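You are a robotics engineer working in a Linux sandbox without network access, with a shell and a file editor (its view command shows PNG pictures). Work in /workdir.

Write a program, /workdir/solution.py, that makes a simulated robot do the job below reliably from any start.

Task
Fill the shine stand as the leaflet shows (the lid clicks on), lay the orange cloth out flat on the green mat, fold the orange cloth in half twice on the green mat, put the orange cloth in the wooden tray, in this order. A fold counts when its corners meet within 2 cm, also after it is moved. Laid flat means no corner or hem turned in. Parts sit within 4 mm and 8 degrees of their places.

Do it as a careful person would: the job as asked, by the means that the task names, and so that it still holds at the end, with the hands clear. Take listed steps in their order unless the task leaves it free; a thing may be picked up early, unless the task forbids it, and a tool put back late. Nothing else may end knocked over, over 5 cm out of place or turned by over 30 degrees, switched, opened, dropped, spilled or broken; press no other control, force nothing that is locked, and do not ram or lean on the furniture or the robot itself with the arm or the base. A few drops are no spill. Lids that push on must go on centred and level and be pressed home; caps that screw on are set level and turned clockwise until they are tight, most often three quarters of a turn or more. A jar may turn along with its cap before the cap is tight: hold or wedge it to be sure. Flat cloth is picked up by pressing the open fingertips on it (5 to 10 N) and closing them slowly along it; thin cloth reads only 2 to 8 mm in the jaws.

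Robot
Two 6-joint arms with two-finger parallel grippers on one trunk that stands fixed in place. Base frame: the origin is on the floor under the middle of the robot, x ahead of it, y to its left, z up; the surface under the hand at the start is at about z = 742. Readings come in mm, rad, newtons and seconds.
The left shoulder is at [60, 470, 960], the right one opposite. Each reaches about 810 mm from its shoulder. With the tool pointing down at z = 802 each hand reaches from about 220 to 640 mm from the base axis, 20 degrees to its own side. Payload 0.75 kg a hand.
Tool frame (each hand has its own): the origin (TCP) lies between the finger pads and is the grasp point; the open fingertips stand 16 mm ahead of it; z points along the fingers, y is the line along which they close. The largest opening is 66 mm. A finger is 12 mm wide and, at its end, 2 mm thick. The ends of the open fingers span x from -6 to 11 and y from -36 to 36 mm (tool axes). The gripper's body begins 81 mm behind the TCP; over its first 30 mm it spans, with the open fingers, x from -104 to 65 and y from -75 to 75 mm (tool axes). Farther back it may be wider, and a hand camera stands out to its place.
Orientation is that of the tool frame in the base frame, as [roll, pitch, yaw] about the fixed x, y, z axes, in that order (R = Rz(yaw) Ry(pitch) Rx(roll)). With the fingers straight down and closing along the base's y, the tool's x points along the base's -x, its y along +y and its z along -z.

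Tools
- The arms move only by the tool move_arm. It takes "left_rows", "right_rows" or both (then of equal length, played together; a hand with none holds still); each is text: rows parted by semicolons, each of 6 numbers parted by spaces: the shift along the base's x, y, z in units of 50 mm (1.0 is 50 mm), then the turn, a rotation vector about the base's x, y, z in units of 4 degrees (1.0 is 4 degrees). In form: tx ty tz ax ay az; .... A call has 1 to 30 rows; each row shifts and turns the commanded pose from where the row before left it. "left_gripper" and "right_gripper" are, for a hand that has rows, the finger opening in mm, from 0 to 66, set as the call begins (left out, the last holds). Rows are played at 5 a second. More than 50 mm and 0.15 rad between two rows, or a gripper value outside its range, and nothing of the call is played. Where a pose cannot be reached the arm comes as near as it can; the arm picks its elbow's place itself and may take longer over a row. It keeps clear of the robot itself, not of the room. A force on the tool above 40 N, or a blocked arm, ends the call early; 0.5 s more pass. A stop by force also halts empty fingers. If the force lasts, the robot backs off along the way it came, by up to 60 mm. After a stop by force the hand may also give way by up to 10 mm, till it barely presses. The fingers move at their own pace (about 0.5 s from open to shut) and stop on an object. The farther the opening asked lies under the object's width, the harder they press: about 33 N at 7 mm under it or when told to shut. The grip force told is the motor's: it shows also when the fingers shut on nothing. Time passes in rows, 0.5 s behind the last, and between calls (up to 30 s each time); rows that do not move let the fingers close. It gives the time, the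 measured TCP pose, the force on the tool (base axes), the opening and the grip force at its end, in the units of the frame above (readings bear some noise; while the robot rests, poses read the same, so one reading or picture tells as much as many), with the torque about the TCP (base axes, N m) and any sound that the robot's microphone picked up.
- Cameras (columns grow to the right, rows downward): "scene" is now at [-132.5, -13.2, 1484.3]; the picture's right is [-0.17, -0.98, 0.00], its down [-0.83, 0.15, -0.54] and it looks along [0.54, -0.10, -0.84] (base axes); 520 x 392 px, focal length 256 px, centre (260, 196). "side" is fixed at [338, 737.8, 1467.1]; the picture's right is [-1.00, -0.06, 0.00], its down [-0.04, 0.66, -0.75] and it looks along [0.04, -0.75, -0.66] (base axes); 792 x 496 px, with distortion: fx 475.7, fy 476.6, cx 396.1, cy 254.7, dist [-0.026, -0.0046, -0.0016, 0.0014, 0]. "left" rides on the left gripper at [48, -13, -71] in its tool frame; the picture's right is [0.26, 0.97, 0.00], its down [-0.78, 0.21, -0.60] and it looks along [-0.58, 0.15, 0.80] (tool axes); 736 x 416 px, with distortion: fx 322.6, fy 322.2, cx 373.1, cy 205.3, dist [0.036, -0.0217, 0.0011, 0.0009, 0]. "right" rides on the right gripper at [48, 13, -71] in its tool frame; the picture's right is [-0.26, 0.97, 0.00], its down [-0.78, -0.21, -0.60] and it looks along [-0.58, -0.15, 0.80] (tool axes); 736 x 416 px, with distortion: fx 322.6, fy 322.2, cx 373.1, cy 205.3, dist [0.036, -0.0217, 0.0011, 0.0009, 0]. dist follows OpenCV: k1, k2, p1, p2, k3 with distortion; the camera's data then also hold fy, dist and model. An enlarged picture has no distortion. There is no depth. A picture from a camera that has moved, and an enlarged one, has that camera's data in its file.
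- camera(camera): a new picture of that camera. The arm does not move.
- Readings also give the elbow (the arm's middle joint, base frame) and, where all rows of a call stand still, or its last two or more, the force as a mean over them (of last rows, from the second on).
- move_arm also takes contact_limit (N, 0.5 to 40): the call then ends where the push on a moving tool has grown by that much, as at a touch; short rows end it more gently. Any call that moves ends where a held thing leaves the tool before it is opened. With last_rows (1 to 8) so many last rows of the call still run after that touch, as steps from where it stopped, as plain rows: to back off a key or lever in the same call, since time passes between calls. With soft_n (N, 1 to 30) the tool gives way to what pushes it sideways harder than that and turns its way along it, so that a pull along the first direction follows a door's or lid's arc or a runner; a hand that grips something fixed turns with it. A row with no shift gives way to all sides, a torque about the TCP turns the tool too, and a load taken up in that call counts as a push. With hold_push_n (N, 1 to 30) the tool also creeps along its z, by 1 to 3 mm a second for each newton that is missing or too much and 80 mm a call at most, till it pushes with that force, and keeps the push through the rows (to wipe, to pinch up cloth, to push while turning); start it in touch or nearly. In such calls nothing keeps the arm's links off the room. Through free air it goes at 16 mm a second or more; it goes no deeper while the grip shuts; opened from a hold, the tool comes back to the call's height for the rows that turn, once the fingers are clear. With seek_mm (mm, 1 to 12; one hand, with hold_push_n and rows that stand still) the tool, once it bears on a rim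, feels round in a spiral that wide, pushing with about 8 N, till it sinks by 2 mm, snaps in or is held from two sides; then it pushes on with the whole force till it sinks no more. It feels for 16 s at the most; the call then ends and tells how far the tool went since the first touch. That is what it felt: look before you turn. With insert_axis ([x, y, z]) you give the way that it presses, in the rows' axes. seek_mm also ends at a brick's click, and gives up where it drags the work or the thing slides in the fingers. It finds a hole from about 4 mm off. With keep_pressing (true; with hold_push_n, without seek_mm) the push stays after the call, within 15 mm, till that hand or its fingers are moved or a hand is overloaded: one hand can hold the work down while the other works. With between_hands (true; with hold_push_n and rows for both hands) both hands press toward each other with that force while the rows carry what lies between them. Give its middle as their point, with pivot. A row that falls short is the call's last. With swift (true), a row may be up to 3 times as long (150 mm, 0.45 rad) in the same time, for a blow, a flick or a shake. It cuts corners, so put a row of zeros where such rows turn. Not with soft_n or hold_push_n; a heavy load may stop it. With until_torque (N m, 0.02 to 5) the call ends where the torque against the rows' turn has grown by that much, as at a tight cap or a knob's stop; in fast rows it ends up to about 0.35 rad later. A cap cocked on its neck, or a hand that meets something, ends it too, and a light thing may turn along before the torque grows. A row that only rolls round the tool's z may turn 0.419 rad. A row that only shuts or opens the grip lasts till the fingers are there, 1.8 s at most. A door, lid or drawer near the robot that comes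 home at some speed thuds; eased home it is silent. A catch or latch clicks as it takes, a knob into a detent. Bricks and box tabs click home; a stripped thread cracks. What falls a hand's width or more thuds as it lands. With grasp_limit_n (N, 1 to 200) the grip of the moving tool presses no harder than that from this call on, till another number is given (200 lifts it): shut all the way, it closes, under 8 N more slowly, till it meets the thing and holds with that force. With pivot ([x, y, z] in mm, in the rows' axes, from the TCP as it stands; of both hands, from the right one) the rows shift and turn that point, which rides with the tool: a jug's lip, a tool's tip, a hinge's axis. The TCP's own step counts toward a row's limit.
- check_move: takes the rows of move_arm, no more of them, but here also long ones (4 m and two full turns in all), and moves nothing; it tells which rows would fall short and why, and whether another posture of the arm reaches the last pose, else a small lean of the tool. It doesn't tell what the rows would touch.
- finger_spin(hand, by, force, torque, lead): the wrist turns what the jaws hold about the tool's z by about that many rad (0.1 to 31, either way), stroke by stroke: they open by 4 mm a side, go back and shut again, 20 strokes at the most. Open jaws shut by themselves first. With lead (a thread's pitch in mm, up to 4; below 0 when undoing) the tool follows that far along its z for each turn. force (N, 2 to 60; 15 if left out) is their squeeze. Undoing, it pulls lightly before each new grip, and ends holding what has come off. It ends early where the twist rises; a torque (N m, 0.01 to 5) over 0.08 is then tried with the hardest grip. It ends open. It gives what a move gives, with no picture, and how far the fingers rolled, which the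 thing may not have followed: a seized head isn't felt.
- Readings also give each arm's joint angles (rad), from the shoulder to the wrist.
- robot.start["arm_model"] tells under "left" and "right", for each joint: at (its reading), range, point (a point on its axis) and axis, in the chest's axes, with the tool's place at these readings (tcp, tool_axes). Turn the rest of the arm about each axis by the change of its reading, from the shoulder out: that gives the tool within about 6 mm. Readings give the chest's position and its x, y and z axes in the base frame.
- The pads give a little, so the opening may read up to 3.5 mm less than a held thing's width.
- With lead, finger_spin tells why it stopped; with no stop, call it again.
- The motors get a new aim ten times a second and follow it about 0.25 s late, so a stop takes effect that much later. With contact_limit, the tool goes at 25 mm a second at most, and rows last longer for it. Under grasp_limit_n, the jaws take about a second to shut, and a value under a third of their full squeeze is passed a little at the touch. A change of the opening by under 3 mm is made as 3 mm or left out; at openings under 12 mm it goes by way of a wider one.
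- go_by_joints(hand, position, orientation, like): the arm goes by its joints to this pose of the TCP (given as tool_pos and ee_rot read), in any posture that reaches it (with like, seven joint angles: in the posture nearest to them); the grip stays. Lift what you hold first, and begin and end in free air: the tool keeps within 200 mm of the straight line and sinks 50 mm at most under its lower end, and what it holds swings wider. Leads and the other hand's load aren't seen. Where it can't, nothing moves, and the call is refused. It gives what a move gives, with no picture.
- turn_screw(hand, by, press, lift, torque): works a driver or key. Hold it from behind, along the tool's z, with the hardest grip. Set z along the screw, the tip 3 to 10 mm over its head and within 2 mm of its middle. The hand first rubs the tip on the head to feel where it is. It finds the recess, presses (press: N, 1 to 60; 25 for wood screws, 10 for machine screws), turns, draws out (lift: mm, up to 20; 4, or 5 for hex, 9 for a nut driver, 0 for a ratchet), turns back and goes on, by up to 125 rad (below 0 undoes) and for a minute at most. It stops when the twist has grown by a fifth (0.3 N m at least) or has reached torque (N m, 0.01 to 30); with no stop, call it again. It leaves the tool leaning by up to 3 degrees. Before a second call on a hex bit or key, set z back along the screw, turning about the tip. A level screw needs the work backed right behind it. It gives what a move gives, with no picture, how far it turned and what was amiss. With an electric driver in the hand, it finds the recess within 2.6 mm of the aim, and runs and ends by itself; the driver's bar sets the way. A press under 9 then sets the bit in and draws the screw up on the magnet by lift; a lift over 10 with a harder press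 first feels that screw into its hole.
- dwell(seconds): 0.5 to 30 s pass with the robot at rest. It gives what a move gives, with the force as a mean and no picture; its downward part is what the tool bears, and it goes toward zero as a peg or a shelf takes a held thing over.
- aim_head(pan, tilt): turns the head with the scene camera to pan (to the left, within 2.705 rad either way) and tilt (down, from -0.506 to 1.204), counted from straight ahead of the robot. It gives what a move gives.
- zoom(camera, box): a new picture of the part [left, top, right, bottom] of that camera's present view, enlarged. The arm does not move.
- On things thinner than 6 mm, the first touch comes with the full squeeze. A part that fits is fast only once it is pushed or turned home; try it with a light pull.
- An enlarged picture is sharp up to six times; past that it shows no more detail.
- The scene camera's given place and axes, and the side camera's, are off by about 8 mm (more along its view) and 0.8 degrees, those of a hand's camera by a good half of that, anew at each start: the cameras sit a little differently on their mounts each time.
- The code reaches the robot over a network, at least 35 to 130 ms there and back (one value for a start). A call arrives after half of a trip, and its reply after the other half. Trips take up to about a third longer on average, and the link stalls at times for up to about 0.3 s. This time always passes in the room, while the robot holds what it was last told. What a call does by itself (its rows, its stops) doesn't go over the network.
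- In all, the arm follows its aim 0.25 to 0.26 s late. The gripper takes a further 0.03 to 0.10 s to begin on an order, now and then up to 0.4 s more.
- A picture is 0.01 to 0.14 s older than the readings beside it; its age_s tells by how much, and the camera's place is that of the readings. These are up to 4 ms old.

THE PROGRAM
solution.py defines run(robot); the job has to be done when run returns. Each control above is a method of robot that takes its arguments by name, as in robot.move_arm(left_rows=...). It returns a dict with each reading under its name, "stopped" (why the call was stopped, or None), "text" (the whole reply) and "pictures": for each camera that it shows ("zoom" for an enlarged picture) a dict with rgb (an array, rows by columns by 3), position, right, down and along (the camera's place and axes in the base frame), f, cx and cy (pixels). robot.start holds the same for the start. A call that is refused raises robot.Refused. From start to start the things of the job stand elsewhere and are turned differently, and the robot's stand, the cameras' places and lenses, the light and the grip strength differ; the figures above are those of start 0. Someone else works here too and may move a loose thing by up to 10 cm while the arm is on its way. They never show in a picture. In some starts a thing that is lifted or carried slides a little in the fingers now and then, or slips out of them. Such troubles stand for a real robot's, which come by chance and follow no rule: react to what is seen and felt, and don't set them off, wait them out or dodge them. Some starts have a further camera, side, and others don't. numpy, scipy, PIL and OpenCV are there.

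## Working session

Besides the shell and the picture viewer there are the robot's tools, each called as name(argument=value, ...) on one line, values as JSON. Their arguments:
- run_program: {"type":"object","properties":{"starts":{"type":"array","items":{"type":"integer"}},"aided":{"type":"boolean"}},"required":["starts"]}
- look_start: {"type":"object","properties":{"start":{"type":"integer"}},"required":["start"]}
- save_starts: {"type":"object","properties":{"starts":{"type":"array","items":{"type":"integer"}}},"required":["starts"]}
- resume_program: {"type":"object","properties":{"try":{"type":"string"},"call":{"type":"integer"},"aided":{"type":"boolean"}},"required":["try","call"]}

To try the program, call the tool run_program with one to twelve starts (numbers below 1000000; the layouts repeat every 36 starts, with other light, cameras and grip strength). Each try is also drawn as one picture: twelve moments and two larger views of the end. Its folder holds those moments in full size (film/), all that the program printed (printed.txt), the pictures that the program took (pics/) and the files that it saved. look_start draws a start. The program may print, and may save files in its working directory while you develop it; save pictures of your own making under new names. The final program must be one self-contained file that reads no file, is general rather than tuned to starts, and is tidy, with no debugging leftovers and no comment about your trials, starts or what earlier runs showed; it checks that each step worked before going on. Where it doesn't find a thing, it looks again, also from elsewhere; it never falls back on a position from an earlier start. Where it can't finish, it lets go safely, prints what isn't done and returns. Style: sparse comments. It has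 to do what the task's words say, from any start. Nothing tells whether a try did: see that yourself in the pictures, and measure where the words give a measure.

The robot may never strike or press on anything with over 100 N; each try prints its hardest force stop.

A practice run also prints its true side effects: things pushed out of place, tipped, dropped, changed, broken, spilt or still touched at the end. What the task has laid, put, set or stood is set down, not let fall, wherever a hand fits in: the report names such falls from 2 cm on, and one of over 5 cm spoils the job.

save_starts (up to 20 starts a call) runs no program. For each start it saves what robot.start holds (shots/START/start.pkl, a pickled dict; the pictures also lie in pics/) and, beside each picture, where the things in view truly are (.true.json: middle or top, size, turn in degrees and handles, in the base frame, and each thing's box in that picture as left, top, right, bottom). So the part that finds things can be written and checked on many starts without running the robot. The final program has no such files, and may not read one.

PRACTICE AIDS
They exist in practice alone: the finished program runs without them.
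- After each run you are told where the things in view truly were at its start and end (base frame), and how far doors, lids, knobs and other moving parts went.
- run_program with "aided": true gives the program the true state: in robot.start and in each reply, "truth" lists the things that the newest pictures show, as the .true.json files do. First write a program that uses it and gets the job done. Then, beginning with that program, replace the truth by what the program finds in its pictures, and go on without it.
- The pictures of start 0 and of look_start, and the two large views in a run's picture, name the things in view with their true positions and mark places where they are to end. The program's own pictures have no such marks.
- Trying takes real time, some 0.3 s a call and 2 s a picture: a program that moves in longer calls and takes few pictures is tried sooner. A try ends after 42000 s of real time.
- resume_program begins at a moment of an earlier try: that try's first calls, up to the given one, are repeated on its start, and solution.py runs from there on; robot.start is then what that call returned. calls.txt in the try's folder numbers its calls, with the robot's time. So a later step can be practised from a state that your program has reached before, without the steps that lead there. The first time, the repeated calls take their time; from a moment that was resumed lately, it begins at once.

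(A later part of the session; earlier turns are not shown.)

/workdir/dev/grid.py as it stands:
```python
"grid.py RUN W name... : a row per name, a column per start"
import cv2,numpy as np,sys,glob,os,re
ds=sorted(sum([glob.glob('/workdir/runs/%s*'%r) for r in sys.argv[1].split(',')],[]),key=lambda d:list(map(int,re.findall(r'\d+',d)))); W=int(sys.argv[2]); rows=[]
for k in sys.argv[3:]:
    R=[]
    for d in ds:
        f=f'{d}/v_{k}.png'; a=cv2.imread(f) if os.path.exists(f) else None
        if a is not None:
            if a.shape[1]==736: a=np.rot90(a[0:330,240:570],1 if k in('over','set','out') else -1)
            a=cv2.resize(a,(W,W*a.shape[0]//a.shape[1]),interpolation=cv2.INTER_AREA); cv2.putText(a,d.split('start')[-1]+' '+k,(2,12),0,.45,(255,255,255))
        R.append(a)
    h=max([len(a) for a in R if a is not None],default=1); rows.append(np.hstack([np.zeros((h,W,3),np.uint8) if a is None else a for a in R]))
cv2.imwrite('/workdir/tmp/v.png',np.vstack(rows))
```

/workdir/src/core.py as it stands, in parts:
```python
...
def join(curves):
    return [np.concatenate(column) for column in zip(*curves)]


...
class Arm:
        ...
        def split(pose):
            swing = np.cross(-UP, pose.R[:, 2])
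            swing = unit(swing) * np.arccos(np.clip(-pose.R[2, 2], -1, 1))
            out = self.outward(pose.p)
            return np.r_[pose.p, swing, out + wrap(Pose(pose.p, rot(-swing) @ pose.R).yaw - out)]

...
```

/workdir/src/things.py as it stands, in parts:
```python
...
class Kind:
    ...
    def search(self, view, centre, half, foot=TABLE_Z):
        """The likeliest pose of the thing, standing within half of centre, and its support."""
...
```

run_program(starts=[2,3,4,5,6,8,9,12,15,16], aided=true)

```text
start 2: the program ran to its end; ended at 224 s after 139 calls; force stops 0; side effects: none; picture: runs/070_start2/film.png
truly, at the start (base frame, mm): small wax tin middle [346.0, 220.0, 754.0], turned -91.0 degrees; white lotion bottle middle [277.0, 337.0, 775.0], turned 16.0 degrees; red shine brush middle [412.0, 205.0, 755.0], turned -93.0 degrees; dauber middle [405.0, 330.0, 797.0], turned -90.0 degrees; blue tin lid middle [487.0, 374.0, 745.0], turned 3.0 degrees; orange cloth middle [465.0, -57.0, 753.0], its own corners [[538.0, 55.0, 744.0], [622.0, -76.0, 743.0], [438.0, -206.0, 743.0], [276.0, 5.0, 743.0]], 52% lying open; green mat top [495.0, -100.0, 742.0], turned -90.0 degrees; wooden tray top [465.0, -450.0, 745.0], turned -90.0 degrees; steel shank middle [355.0, 450.0, 762.0], turned 0.0 degrees; cork filler middle [460.0, 450.0, 762.0], turned 0.0 degrees
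truly, at the end (base frame, mm): small wax tin middle [346.0, 220.0, 754.0], turned -91.0 degrees; white lotion bottle middle [277.0, 337.0, 775.0], turned 16.0 degrees; red shine brush middle [412.0, 205.0, 755.0], turned -93.0 degrees; dauber middle [405.0, 330.0, 797.0], turned -90.0 degrees; blue tin lid middle [487.0, 374.0, 745.0], turned 3.0 degrees; orange cloth middle [465.0, -440.0, 750.0], its own corners [[379.0, -363.0, 749.0], [387.0, -359.0, 748.0], [379.0, -370.0, 746.0], [388.0, -372.0, 751.0]], 27% lying open; green mat top [495.0, -100.0, 742.0], turned -90.0 degrees; wooden tray top [465.0, -450.0, 745.0], turned -90.0 degrees; steel shank middle [355.0, 450.0, 762.0], turned 0.0 degrees; pale heel lift middle [355.0, 541.0, 763.0], turned -90.0 degrees; dark heel lift middle [355.0, 636.0, 763.0], turned -90.0 degrees; cork filler middle [460.0, 450.0, 762.0], turned 0.0 degrees; dark heel lift middle [460.0, 541.0, 763.0], turned -90.0 degrees; wooden tray middle [465.0, -450.0, 753.0], turned -90.0 degrees; pale heel lift middle [460.0, 636.0, 763.0], turned -90.0 degrees; steel toe plate middle [566.0, 538.0, 761.0], turned -90.0 degrees

start 3: the program ran to its end; ended at 236 s after 135 calls; force stops 0; side effects: none; picture: runs/070_start3/film.png
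truly, at the start (base frame, mm): small wax tin middle [305.0, 183.0, 754.0], turned 148.0 degrees; white lotion bottle middle [502.0, 366.0, 775.0], turned 154.0 degrees; red shine brush middle [406.0, 233.0, 755.0], turned -81.0 degrees; dauber middle [405.0, 330.0, 797.0], turned -90.0 degrees; blue tin lid middle [332.0, 305.0, 745.0], turned -2.0 degrees; orange cloth middle [461.0, -102.0, 753.0], its own corners [[550.0, -2.0, 744.0], [613.0, -147.0, 743.0], [410.0, -242.0, 743.0], [287.0, -8.0, 743.0]], 52% lying open; green mat top [495.0, -100.0, 742.0], turned -90.0 degrees; wooden tray top [465.0, -450.0, 745.0], turned -90.0 degrees; steel shank middle [355.0, 450.0, 762.0], turned 0.0 degrees; cork filler middle [460.0, 450.0, 762.0], turned 0.0 degrees; pale heel lift middle [355.0, 541.0, 763.0], turned -90.0 degrees; dark heel lift middle [460.0, 541.0, 763.0], turned -90.0 degrees
truly, at the end (base frame, mm): small wax tin middle [305.0, 183.0, 754.0], turned 148.0 degrees; white lotion bottle middle [502.0, 366.0, 775.0], turned 154.0 degrees; red shine brush middle [406.0, 233.0, 755.0], turned -81.0 degrees; dauber middle [405.0, 330.0, 797.0], turned -90.0 degrees; blue tin lid middle [332.0, 305.0, 745.0], turned -2.0 degrees; orange cloth middle [466.0, -439.0, 749.0], its own corners [[380.0, -353.0, 748.0], [389.0, -358.0, 747.0], [382.0, -373.0, 746.0], [394.0, -363.0, 751.0]], 27% lying open; green mat top [495.0, -100.0, 742.0], turned -90.0 degrees; wooden tray top [465.0, -450.0, 745.0], turned -90.0 degrees; steel shank middle [355.0, 450.0, 762.0], turned 0.0 degrees; pale heel lift middle [355.0, 541.0, 763.0], turned -90.0 degrees; dark heel lift middle [355.0, 636.0, 763.0], turned -90.0 degrees; cork filler middle [460.0, 450.0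, 762.0], turned 0.0 degrees; dark heel lift middle [460.0, 541.0, 763.0], turned -90.0 degrees; wooden tray middle [465.0, -450.0, 753.0], turned -90.0 degrees; pale heel lift middle [460.0, 636.0, 763.0], turned -90.0 degrees

start 4: the program ran to its end; ended at 243 s after 146 calls; force stops 0; side effects: none; picture: runs/070_start4/film.png
truly, at the start (base frame, mm): small wax tin middle [480.0, 358.0, 754.0], turned 55.0 degrees; white lotion bottle middle [297.0, 305.0, 775.0], turned -129.0 degrees; red shine brush middle [370.0, 193.0, 755.0], turned 87.0 degrees; dauber middle [405.0, 330.0, 797.0], turned -90.0 degrees; blue tin lid middle [298.0, 380.0, 745.0], turned 7.0 degrees; orange cloth middle [519.0, -73.0, 753.0], its own corners [[587.0, 42.0, 745.0], [676.0, -89.0, 743.0], [500.0, -219.0, 743.0], [331.0, -14.0, 743.0]], 52% lying open; green mat top [495.0, -100.0, 742.0], turned -90.0 degrees; wooden tray top [465.0, -450.0, 745.0], turned -90.0 degrees; cork filler middle [460.0, 450.0, 762.0], turned 0.0 degrees; steel shank middle [355.0, 450.0, 762.0], turned 0.0 degrees; dark heel lift middle [460.0, 541.0, 763.0], turned -90.0 degrees; pale heel lift middle [355.0, 541.0, 763.0], turned -90.0 degrees; steel toe plate middle [566.0, 538.0, 761.0], turned -90.0 degrees
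truly, at the end (base frame, mm): small wax tin middle [480.0, 358.0, 754.0], turned 55.0 degrees; white lotion bottle middle [297.0, 305.0, 775.0], turned -129.0 degrees; red shine brush middle [370.0, 193.0, 755.0], turned 87.0 degrees; dauber middle [405.0, 330.0, 797.0], turned -90.0 degrees; blue tin lid middle [298.0, 380.0, 745.0], turned 7.0 degrees; orange cloth middle [465.0, -442.0, 749.0], its own corners [[381.0, -360.0, 750.0], [384.0, -367.0, 748.0], [384.0, -372.0, 746.0], [397.0, -364.0, 751.0]], 26% lying open; green mat top [495.0, -100.0, 742.0], turned -90.0 degrees; wooden tray top [465.0, -450.0, 745.0], turned -90.0 degrees; steel shank middle [355.0, 450.0, 762.0], turned 0.0 degrees; pale heel lift middle [355.0, 541.0, 763.0], turned -90.0 degrees; cork filler middle [460.0, 450.0, 762.0], turned 0.0 degrees; dark heel lift middle [355.0, 636.0, 763.0], turned -90.0 degrees; dark heel lift middle [460.0, 541.0, 763.0], turned -90.0 degrees; wooden tray middle [465.0, -450.0, 753.0], turned -90.0 degrees; pale heel lift middle [460.0, 636.0, 763.0], turned -90.0 degrees; steel toe plate middle [566.0, 538.0, 761.0], turned -90.0 degrees

start 5: the program ran to its end; ended at 229 s after 140 calls; force stops 0; side effects: none; picture: runs/070_start5/film.png
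truly, at the start (base frame, mm): small wax tin middle [346.0, 110.0, 754.0], turned 154.0 degrees; white lotion bottle middle [350.0, 237.0, 775.0], turned -147.0 degrees; red shine brush middle [446.0, 107.0, 756.0], turned 115.0 degrees; dauber middle [455.0, 280.0, 797.0], turned -90.0 degrees; blue tin lid middle [590.0, 302.0, 745.0], turned -35.0 degrees; orange cloth middle [527.0, -128.0, 753.0], its own corners [[588.0, -11.0, 744.0], [685.0, -136.0, 743.0], [512.0, -275.0, 743.0], [336.0, -83.0, 743.0]], 51% lying open; green mat top [545.0, -150.0, 742.0], turned -90.0 degrees; wooden tray top [515.0, -500.0, 745.0], turned -90.0 degrees; steel shank middle [405.0, 400.0, 762.0], turned 0.0 degrees; cork filler middle [510.0, 400.0, 762.0], turned 0.0 degrees; pale heel lift middle [405.0, 491.0, 763.0], turned -90.0 degrees
truly, at the end (base frame, mm): small wax tin middle [346.0, 110.0, 754.0], turned 154.0 degrees; white lotion bottle middle [350.0, 237.0, 775.0], turned -147.0 degrees; red shine brush middle [446.0, 107.0, 756.0], turned 115.0 degrees; dauber middle [455.0, 280.0, 797.0], turned -90.0 degrees; blue tin lid middle [590.0, 302.0, 745.0], turned -35.0 degrees; orange cloth middle [514.0, -488.0, 749.0], its own corners [[425.0, -406.0, 746.0], [440.0, -409.0, 747.0], [435.0, -422.0, 746.0], [428.0, -420.0, 748.0]], 27% lying open; green mat top [545.0, -150.0, 742.0], turned -90.0 degrees; wooden tray top [515.0, -500.0, 745.0], turned -90.0 degrees; pale heel lift middle [405.0, 491.0, 763.0], turned -90.0 degrees; steel shank middle [405.0, 400.0, 762.0], turned 0.0 degrees; dark heel lift middle [405.0, 586.0, 763.0], turned -90.0 degrees; dark heel lift middle [510.0, 491.0, 763.0], turned -90.0 degrees; cork filler middle [510.0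, 400.0, 762.0], turned 0.0 degrees; pale heel lift middle [510.0, 586.0, 763.0], turned -90.0 degrees; wooden tray middle [515.0, -500.0, 753.0], turned -90.0 degrees; steel toe plate middle [616.0, 488.0, 761.0], turned -90.0 degrees

start 6: the program ran to its end; ended at 226 s after 139 calls; force stops 0; side effects: none; picture: runs/070_start6/film.png
truly, at the start (base frame, mm): small wax tin middle [318.0, 138.0, 756.0], turned -92.0 degrees; white lotion bottle middle [314.0, 367.0, 775.0], turned -25.0 degrees; red shine brush middle [323.0, 255.0, 755.0], turned 140.0 degrees; dauber middle [405.0, 330.0, 797.0], turned -90.0 degrees; blue tin lid middle [543.0, 363.0, 745.0], turned -177.0 degrees; orange cloth middle [486.0, -140.0, 753.0], its own corners [[595.0, -63.0, 744.0], [622.0, -219.0, 743.0], [403.0, -266.0, 743.0], [335.0, -11.0, 743.0]], 52% lying open; green mat top [495.0, -100.0, 742.0], turned -90.0 degrees; wooden tray top [465.0, -450.0, 745.0], turned -90.0 degrees; steel shank middle [355.0, 450.0, 762.0], turned 0.0 degrees; cork filler middle [460.0, 450.0, 762.0], turned 0.0 degrees
truly, at the end (base frame, mm): small wax tin middle [318.0, 138.0, 756.0], turned -92.0 degrees; white lotion bottle middle [314.0, 367.0, 775.0], turned -25.0 degrees; red shine brush middle [323.0, 255.0, 755.0], turned 140.0 degrees; dauber middle [405.0, 330.0, 797.0], turned -90.0 degrees; blue tin lid middle [543.0, 363.0, 745.0], turned -177.0 degrees; orange cloth middle [471.0, -445.0, 754.0], its own corners [[510.0, -446.0, 748.0], [432.0, -344.0, 749.0], [382.0, -375.0, 746.0], [384.0, -369.0, 748.0]], 27% lying open; green mat top [495.0, -100.0, 742.0], turned -90.0 degrees; wooden tray top [465.0, -450.0, 745.0],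 turned -90.0 degrees; steel shank middle [355.0, 450.0, 762.0], turned 0.0 degrees; pale heel lift middle [355.0, 541.0, 763.0], turned -90.0 degrees; cork filler middle [460.0, 450.0, 762.0], turned 0.0 degrees; dark heel lift middle [355.0, 636.0, 763.0], turned -90.0 degrees; dark heel lift middle [460.0, 541.0, 763.0], turned -90.0 degrees; wooden tray middle [465.0, -450.0, 753.0], turned -90.0 degrees; pale heel lift middle [460.0, 636.0, 763.0], turned -90.0 degrees; steel toe plate middle [566.0, 538.0, 761.0], turned -90.0 degrees

start 8: the program ran to its end; ended at 240 s after 145 calls; force stops 0; side effects: none; picture: runs/070_start8/film.png
truly, at the start (base frame, mm): small wax tin middle [295.0, 96.0, 754.0], turned 152.0 degrees; white lotion bottle middle [288.0, 283.0, 775.0], turned -95.0 degrees; red shine brush middle [386.0, 135.0, 755.0], turned 112.0 degrees; dauber middle [405.0, 230.0, 797.0], turned -90.0 degrees; blue tin lid middle [295.0, 210.0, 745.0], turned -87.0 degrees; orange cloth middle [543.0, -167.0, 753.0], its own corners [[643.0, -81.0, 744.0], [688.0, -232.0, 743.0], [471.0, -297.0, 743.0], [381.0, -54.0, 743.0]], 52% lying open; green mat top [495.0, -200.0, 742.0], turned -90.0 degrees; wooden tray top [465.0, -550.0, 745.0], turned -90.0 degrees; steel shank middle [355.0, 350.0, 762.0], turned 0.0 degrees; cork filler middle [460.0, 350.0, 762.0], turned 0.0 degrees; pale heel lift middle [355.0, 441.0, 763.0], turned -90.0 degrees
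truly, at the end (base frame, mm): small wax tin middle [295.0, 96.0, 754.0], turned 152.0 degrees; white lotion bottle middle [288.0, 283.0, 775.0], turned -95.0 degrees; red shine brush middle [386.0, 135.0, 755.0], turned 112.0 degrees; dauber middle [405.0, 230.0, 797.0], turned -90.0 degrees; blue tin lid middle [295.0, 210.0, 745.0], turned -87.0 degrees; orange cloth middle [465.0, -541.0, 750.0], its own corners [[379.0, -459.0, 746.0], [396.0, -462.0, 746.0], [369.0, -491.0, 755.0], [392.0, -460.0, 749.0]], 27% lying open; green mat top [495.0, -200.0, 742.0], turned -90.0 degrees; wooden tray top [465.0, -550.0, 745.0], turned -90.0 degrees; pale heel lift middle [355.0, 441.0, 763.0], turned -90.0 degrees; dark heel lift middle [355.0, 536.0, 763.0], turned -90.0 degrees; steel shank middle [355.0, 350.0, 762.0], turned 0.0 degrees; dark heel lift middle [460.0, 441.0, 763.0], turned -90.0 degrees; pale heel lift middle [460.0, 536.0, 763.0], turned -90.0 degrees; cork filler middle [460.0, 350.0, 762.0], turned 0.0 degrees; wooden tray middle [465.0, -550.0, 753.0], turned -90.0 degrees; steel toe plate middle [566.0, 438.0, 761.0], turned -90.0 degrees

start 9: the program ran to its end; ended at 235 s after 139 calls; force stops 0; side effects: none; picture: runs/070_start9/film.png
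truly, at the start (base frame, mm): small wax tin middle [344.0, 170.0, 754.0], turned -172.0 degrees; white lotion bottle middle [506.0, 380.0, 775.0], turned -176.0 degrees; red shine brush middle [409.0, 196.0, 755.0], turned -93.0 degrees; dauber middle [405.0, 330.0, 797.0], turned -90.0 degrees; blue tin lid middle [342.0, 270.0, 745.0], turned 82.0 degrees; orange cloth middle [488.0, -37.0, 753.0], its own corners [[560.0, 77.0, 744.0], [645.0, -59.0, 743.0], [465.0, -181.0, 743.0], [301.0, 25.0, 743.0]], 52% lying open; green mat top [495.0, -100.0, 742.0], turned -90.0 degrees; wooden tray top [465.0, -450.0, 745.0], turned -90.0 degrees; steel shank middle [355.0, 450.0, 762.0], turned 0.0 degrees; wooden tray middle [465.0, -450.0, 753.0], turned -90.0 degrees; cork filler middle [460.0, 450.0, 762.0], turned 0.0 degrees
truly, at the end (base frame, mm): small wax tin middle [344.0, 170.0, 754.0], turned -172.0 degrees; white lotion bottle middle [506.0, 380.0, 775.0], turned -176.0 degrees; red shine brush middle [409.0, 196.0, 755.0], turned -93.0 degrees; dauber middle [405.0, 330.0, 797.0], turned -90.0 degrees; blue tin lid middle [342.0, 270.0, 745.0], turned 82.0 degrees; orange cloth middle [465.0, -442.0, 749.0], its own corners [[381.0, -354.0, 748.0], [389.0, -363.0, 747.0], [383.0, -374.0, 746.0], [387.0, -375.0, 751.0]], 27% lying open; green mat top [495.0, -100.0, 742.0], turned -90.0 degrees; wooden tray top [465.0, -450.0, 745.0], turned -90.0 degrees; steel shank middle [355.0, 450.0, 762.0], turned 0.0 degrees; pale heel lift middle [355.0, 541.0, 763.0], turned -90.0 degrees; cork filler middle [460.0, 450.0, 762.0], turned 0.0 degrees; dark heel lift middle [355.0, 636.0, 763.0], turned -90.0 degrees; dark heel lift middle [460.0, 541.0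, 763.0], turned -90.0 degrees; wooden tray middle [465.0, -450.0, 753.0], turned -90.0 degrees; pale heel lift middle [460.0, 636.0, 763.0], turned -90.0 degrees; steel toe plate middle [566.0, 538.0, 761.0], turned -90.0 degrees

start 12: the program ran to its end; ended at 238 s after 141 calls; force stops 0; side effects: none; picture: runs/070_start12/film.png
truly, at the start (base frame, mm): small wax tin middle [349.0, 92.0, 754.0], turned -71.0 degrees; white lotion bottle middle [372.0, 274.0, 775.0], turned 178.0 degrees; red shine brush middle [445.0, 120.0, 755.0], turned -109.0 degrees; dauber middle [455.0, 230.0, 797.0], turned -90.0 degrees; blue tin lid middle [451.0, 293.0, 745.0], turned 69.0 degrees; orange cloth middle [505.0, -187.0, 753.0], its own corners [[593.0, -87.0, 744.0], [657.0, -232.0, 743.0], [455.0, -328.0, 743.0], [330.0, -96.0, 743.0]], 52% lying open; green mat top [545.0, -200.0, 742.0], turned -90.0 degrees; wooden tray top [515.0, -550.0, 745.0], turned -90.0 degrees; wooden tray middle [515.0, -550.0, 753.0], turned -90.0 degrees; steel shank middle [405.0, 350.0, 762.0], turned 0.0 degrees
truly, at the end (base frame, mm): small wax tin middle [349.0, 92.0, 754.0], turned -71.0 degrees; white lotion bottle middle [372.0, 274.0, 775.0], turned 178.0 degrees; red shine brush middle [445.0, 120.0, 755.0], turned -109.0 degrees; dauber middle [455.0, 230.0, 797.0], turned -90.0 degrees; blue tin lid middle [451.0, 293.0, 745.0], turned 69.0 degrees; orange cloth middle [514.0, -540.0, 749.0], its own corners [[421.0, -465.0, 749.0], [430.0, -466.0, 748.0], [430.0, -469.0, 746.0], [428.0, -484.0, 751.0]], 27% lying open; green mat top [545.0, -200.0, 742.0], turned -90.0 degrees; wooden tray top [515.0, -550.0, 745.0], turned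 -90.0 degrees; pale heel lift middle [405.0, 441.0, 763.0], turned -90.0 degrees; dark heel lift middle [405.0, 536.0, 763.0], turned -90.0 degrees; steel shank middle [405.0, 350.0, 762.0], turned 0.0 degrees; dark heel lift middle [510.0, 441.0, 763.0], turned -90.0 degrees; pale heel lift middle [510.0, 536.0, 763.0], turned -90.0 degrees; cork filler middle [510.0, 350.0, 762.0], turned 0.0 degrees; wooden tray middle [515.0, -550.0, 753.0], turned -90.0 degrees; steel toe plate middle [616.0, 438.0, 761.0], turned -90.0 degrees

start 15: the program ran to its end; ended at 231 s after 142 calls; force stops 0; side effects: none; picture: runs/070_start15/film.png
truly, at the start (base frame, mm): small wax tin middle [305.0, 127.0, 754.0], turned -74.0 degrees; white lotion bottle middle [270.0, 372.0, 775.0], turned -58.0 degrees; red shine brush middle [381.0, 187.0, 755.0], turned 92.0 degrees; dauber middle [405.0, 280.0, 797.0], turned -90.0 degrees; blue tin lid middle [257.0, 281.0, 745.0], turned 35.0 degrees; orange cloth middle [462.0, -176.0, 753.0], its own corners [[552.0, -78.0, 743.0], [613.0, -224.0, 743.0], [409.0, -318.0, 743.0], [289.0, -78.0, 743.0]], 53% lying open; green mat top [495.0, -150.0, 742.0], turned -90.0 degrees; wooden tray top [465.0, -500.0, 745.0], turned -90.0 degrees; steel shank middle [355.0, 400.0, 762.0], turned 0.0 degrees; cork filler middle [460.0, 400.0, 762.0], turned 0.0 degrees; pale heel lift middle [355.0, 491.0, 763.0], turned -90.0 degrees; dark heel lift middle [460.0, 491.0, 763.0], turned -90.0 degrees; steel toe plate middle [566.0, 488.0, 761.0], turned -90.0 degrees
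truly, at the end (base frame, mm): small wax tin middle [305.0, 127.0, 754.0], turned -74.0 degrees; white lotion bottle middle [270.0, 372.0, 775.0], turned -58.0 degrees; red shine brush middle [381.0, 187.0, 755.0], turned 92.0 degrees; dauber middle [405.0, 280.0, 797.0], turned -90.0 degrees; blue tin lid middle [257.0, 281.0, 745.0], turned 35.0 degrees; orange cloth middle [466.0, -488.0, 749.0], its own corners [[364.0, -413.0, 746.0], [396.0, -413.0, 747.0], [394.0, -416.0, 746.0], [372.0, -425.0, 748.0]], 28% lying open; green mat top [495.0, -150.0, 742.0], turned -90.0 degrees; wooden tray top [465.0, -500.0, 745.0], turned -90.0 degrees; pale heel lift middle [355.0, 491.0, 763.0], turned -90.0 degrees; steel shank middle [355.0, 400.0, 762.0], turned 0.0 degrees; dark heel lift middle [355.0, 586.0, 763.0], turned -90.0 degrees; dark heel lift middle [460.0, 491.0, 763.0], turned -90.0 degrees; cork filler middle [460.0, 400.0, 762.0], turned 0.0 degrees; wooden tray middle [465.0, -500.0, 753.0], turned -90.0 degrees; pale heel lift middle [460.0, 586.0, 763.0], turned -90.0 degrees; steel toe plate middle [566.0, 488.0, 761.0], turned -90.0 degrees

start 16: the program ran to its end; ended at 245 s after 143 calls; force stops 0; side effects: none; picture: runs/070_start16/film.png
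truly, at the start (base frame, mm): small wax tin middle [370.0, 123.0, 754.0], turned -35.0 degrees; white lotion bottle middle [333.0, 210.0, 775.0], turned 98.0 degrees; red shine brush middle [458.0, 164.0, 755.0], turned -83.0 degrees; dauber middle [455.0, 280.0, 797.0], turned -90.0 degrees; blue tin lid middle [340.0, 331.0, 745.0], turned -174.0 degrees; orange cloth middle [585.0, -178.0, 753.0], its own corners [[694.0, -101.0, 744.0], [722.0, -257.0, 743.0], [508.0, -303.0, 743.0], [433.0, -51.0, 743.0]], 52% lying open; green mat top [545.0, -150.0, 742.0], turned -90.0 degrees; wooden tray top [515.0, -500.0, 745.0], turned -90.0 degrees; steel shank middle [405.0, 400.0, 762.0], turned 0.0 degrees; cork filler middle [510.0, 400.0, 762.0], turned 0.0 degrees
truly, at the end (base frame, mm): small wax tin middle [370.0, 123.0, 754.0], turned -35.0 degrees; white lotion bottle middle [333.0, 210.0, 775.0], turned 98.0 degrees; red shine brush middle [458.0, 164.0, 755.0], turned -83.0 degrees; dauber middle [455.0, 280.0, 797.0], turned -90.0 degrees; blue tin lid middle [340.0, 331.0, 745.0], turned -174.0 degrees; orange cloth middle [511.0, -490.0, 751.0], its own corners [[425.0, -413.0, 746.0], [447.0, -407.0, 747.0], [429.0, -428.0, 752.0], [437.0, -409.0, 767.0]], 26% lying open; green mat top [545.0, -150.0, 742.0], turned -90.0 degrees; wooden tray top [515.0, -500.0, 745.0], turned -90.0 degrees; pale heel lift middle [405.0, 491.0, 763.0], turned -90.0 degrees; steel shank middle [405.0, 400.0, 762.0], turned 0.0 degrees; dark heel lift middle [405.0, 586.0, 763.0], turned -90.0 degrees; dark heel lift middle [510.0, 491.0, 763.0], turned -90.0 degrees; cork filler middle [510.0, 400.0, 762.0], turned 0.0 degrees; pale heel lift middle [510.0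, 586.0, 763.0], turned -90.0 degrees; wooden tray middle [515.0, -500.0, 753.0], turned -90.0 degrees; steel toe plate middle [616.0, 488.0, 761.0], turned -90.0 degrees
```

```bash
cd /workdir && cat > dev/rep.py <<'E'
"compact report of a run: NL-FL (and NR-FR) by stage"
import glob,re,sys,numpy as np
J=lambda v:','.join(map(str,v))
for d in sorted(glob.glob('/workdir/runs/%s_*'%sys.argv[1]),key=lambda d:int(d.split('start')[-1])):
    out=[]
    for l in open(d+'/log.txt'):
        w=l.split(); m=re.search(r'\[\[.*?\]\]',l); c=m and np.array(eval(m.group(0)))
        if l.startswith('RESULT flat'): out.append('flat %s %s'%(w[2],w[3]))
        elif l.startswith('NOTE flat'): out.append('z%d e%d'%(c[:,2].max(),np.abs(c[:,:2]).max()))
        elif l.startswith('RESULT f1'): out.append('F1 %s (%s|%s)'%(w[5],J(c[0]),J(c[1])))
        elif l.startswith(('NOTE turn','TR t0')): out.append('%s %s'%(w[1],J((c[3]-c[0])[:2])))
        elif l.startswith('TR held'): out.append('held %s %s %s'%(w[2],J((c[0]-c[1])[::2]),w[-1]))
        elif l.startswith('RESULT f2'): out.append('F2 %s (%s)'%(w[5],'|'.join(J(p[:2]) for p in c)))
        elif l.startswith('TR s2'): s2=c; out.append('jaw %s'%w[-1][:-1])
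        elif l.startswith('RESULT stow'): out.append('END %s dy %s'%(w[5],J(((c-c[0])-(s2-s2[0]))[1:,1])))
        elif l.startswith(('TROUBLE','STOP','REFUSED','SAY')) or l.startswith('TEXT') and 'close' not in l and 'heard' not in l: out.append('!'+l.strip()[:70])
    print(d.split('start')[-1]+':',*out,sep='  ')
E
python3 dev/rep.py 070; python3 dev/grid.py 070 196 flat fold1 held fold2 h1 tray
```

```text
2:  z2 e206  flat 0.99 [291,344,288,349]  F1 13 (-1,-11,1|-13,-1,0)  turn 11,-2  t0 10,7  held [25,27] 5,9 2.4  F2 14 (3,0|4,8|16,1|12,10)  jaw 3.1  END 14 dy 5,5,-1
3:  z2 e205  flat 0.99 [291,345,295,351]  F1 13 (2,-10,2|4,-12,2)  turn 10,3  t0 8,5  held [21,33] 3,13 2.4  F2 19 (1,-3|3,6|20,0|7,12)  jaw 4.8  END 20 dy -2,0,-3
4:  z1 e213  flat 1.0 [293,353,291,349]  F1 12 (2,-11,2|4,-10,2)  turn 11,2  t0 9,3  held [20,30] 3,16 2.4  F2 18 (3,0|6,1|16,-1|6,14)  jaw 9.5  END 17 dy -4,2,-2
5:  z2 e215  flat 0.99 [293,346,295,354]  F1 10 (3,-7,2|0,-10,1)  turn 8,2  t0 7,3  held [16,36] 5,6 2.6  F2 20 (-3,-5|0,9|17,0|6,2)  jaw 3.1  END 19 dy 1,5,-5
6:  z2 e212  flat 0.99 [291,351,290,349]  F1 12 (0,-9,1|2,-11,1)  turn 9,-1  t0 8,2  held [54,39] 16,-1 1.9  F2 134 (77,126|-4,55|36,-1|32,10)  jaw 3.2  END 148 dy 3,7,8
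8:  z7 e222  flat 0.99 [289,353,291,344]  F1 11 (9,-2,6|-10,-3,0)  turn 2,8  t0 1,9  held [17,34] -6,10 2.5  F2 51 (-3,-3|3,13|38,-17|-5,10)  jaw 3.0  END 41 dy 4,8,-2
9:  z3 e205  flat 0.99 [289,346,294,352]  F1 12 (-1,-6,1|-2,-12,1)  turn 7,-1  t0 7,4  held [14,36] 7,12 2.4  F2 21 (-5,-5|4,4|16,-1|14,5)  jaw 6.7  END 22 dy 1,1,-1
12:  z1 e214  flat 0.99 [295,348,293,354]  F1 11 (-1,-10,1|-1,-9,0)  turn 12,-1  t0 11,0  held [16,34] 8,6 2.4  F2 18 (-1,-5|3,4|16,-1|12,3)  jaw 6.6  END 20 dy 4,15,-2
15:  z2 e212  flat 0.99 [291,346,295,354]  F1 11 (-2,-4,1|-4,-9,0)  turn 6,-2  t0 4,2  held [12,7] 0,9 2.3  F2 33 (8,-31|3,2|9,-2|15,-20)  jaw 3.1  END 32 dy -2,1,-3
16:  z6 e215  flat 0.98 [290,351,295,339]  F1 22 (14,-9,13|0,-6,2)  turn 11,15  t0 5,23  held [21,13] -33,10 2.9  F2 36 (27,-17|1,8|28,-10|-2,-2)  jaw 3.1  END 28 dy -17,-12,-23
```

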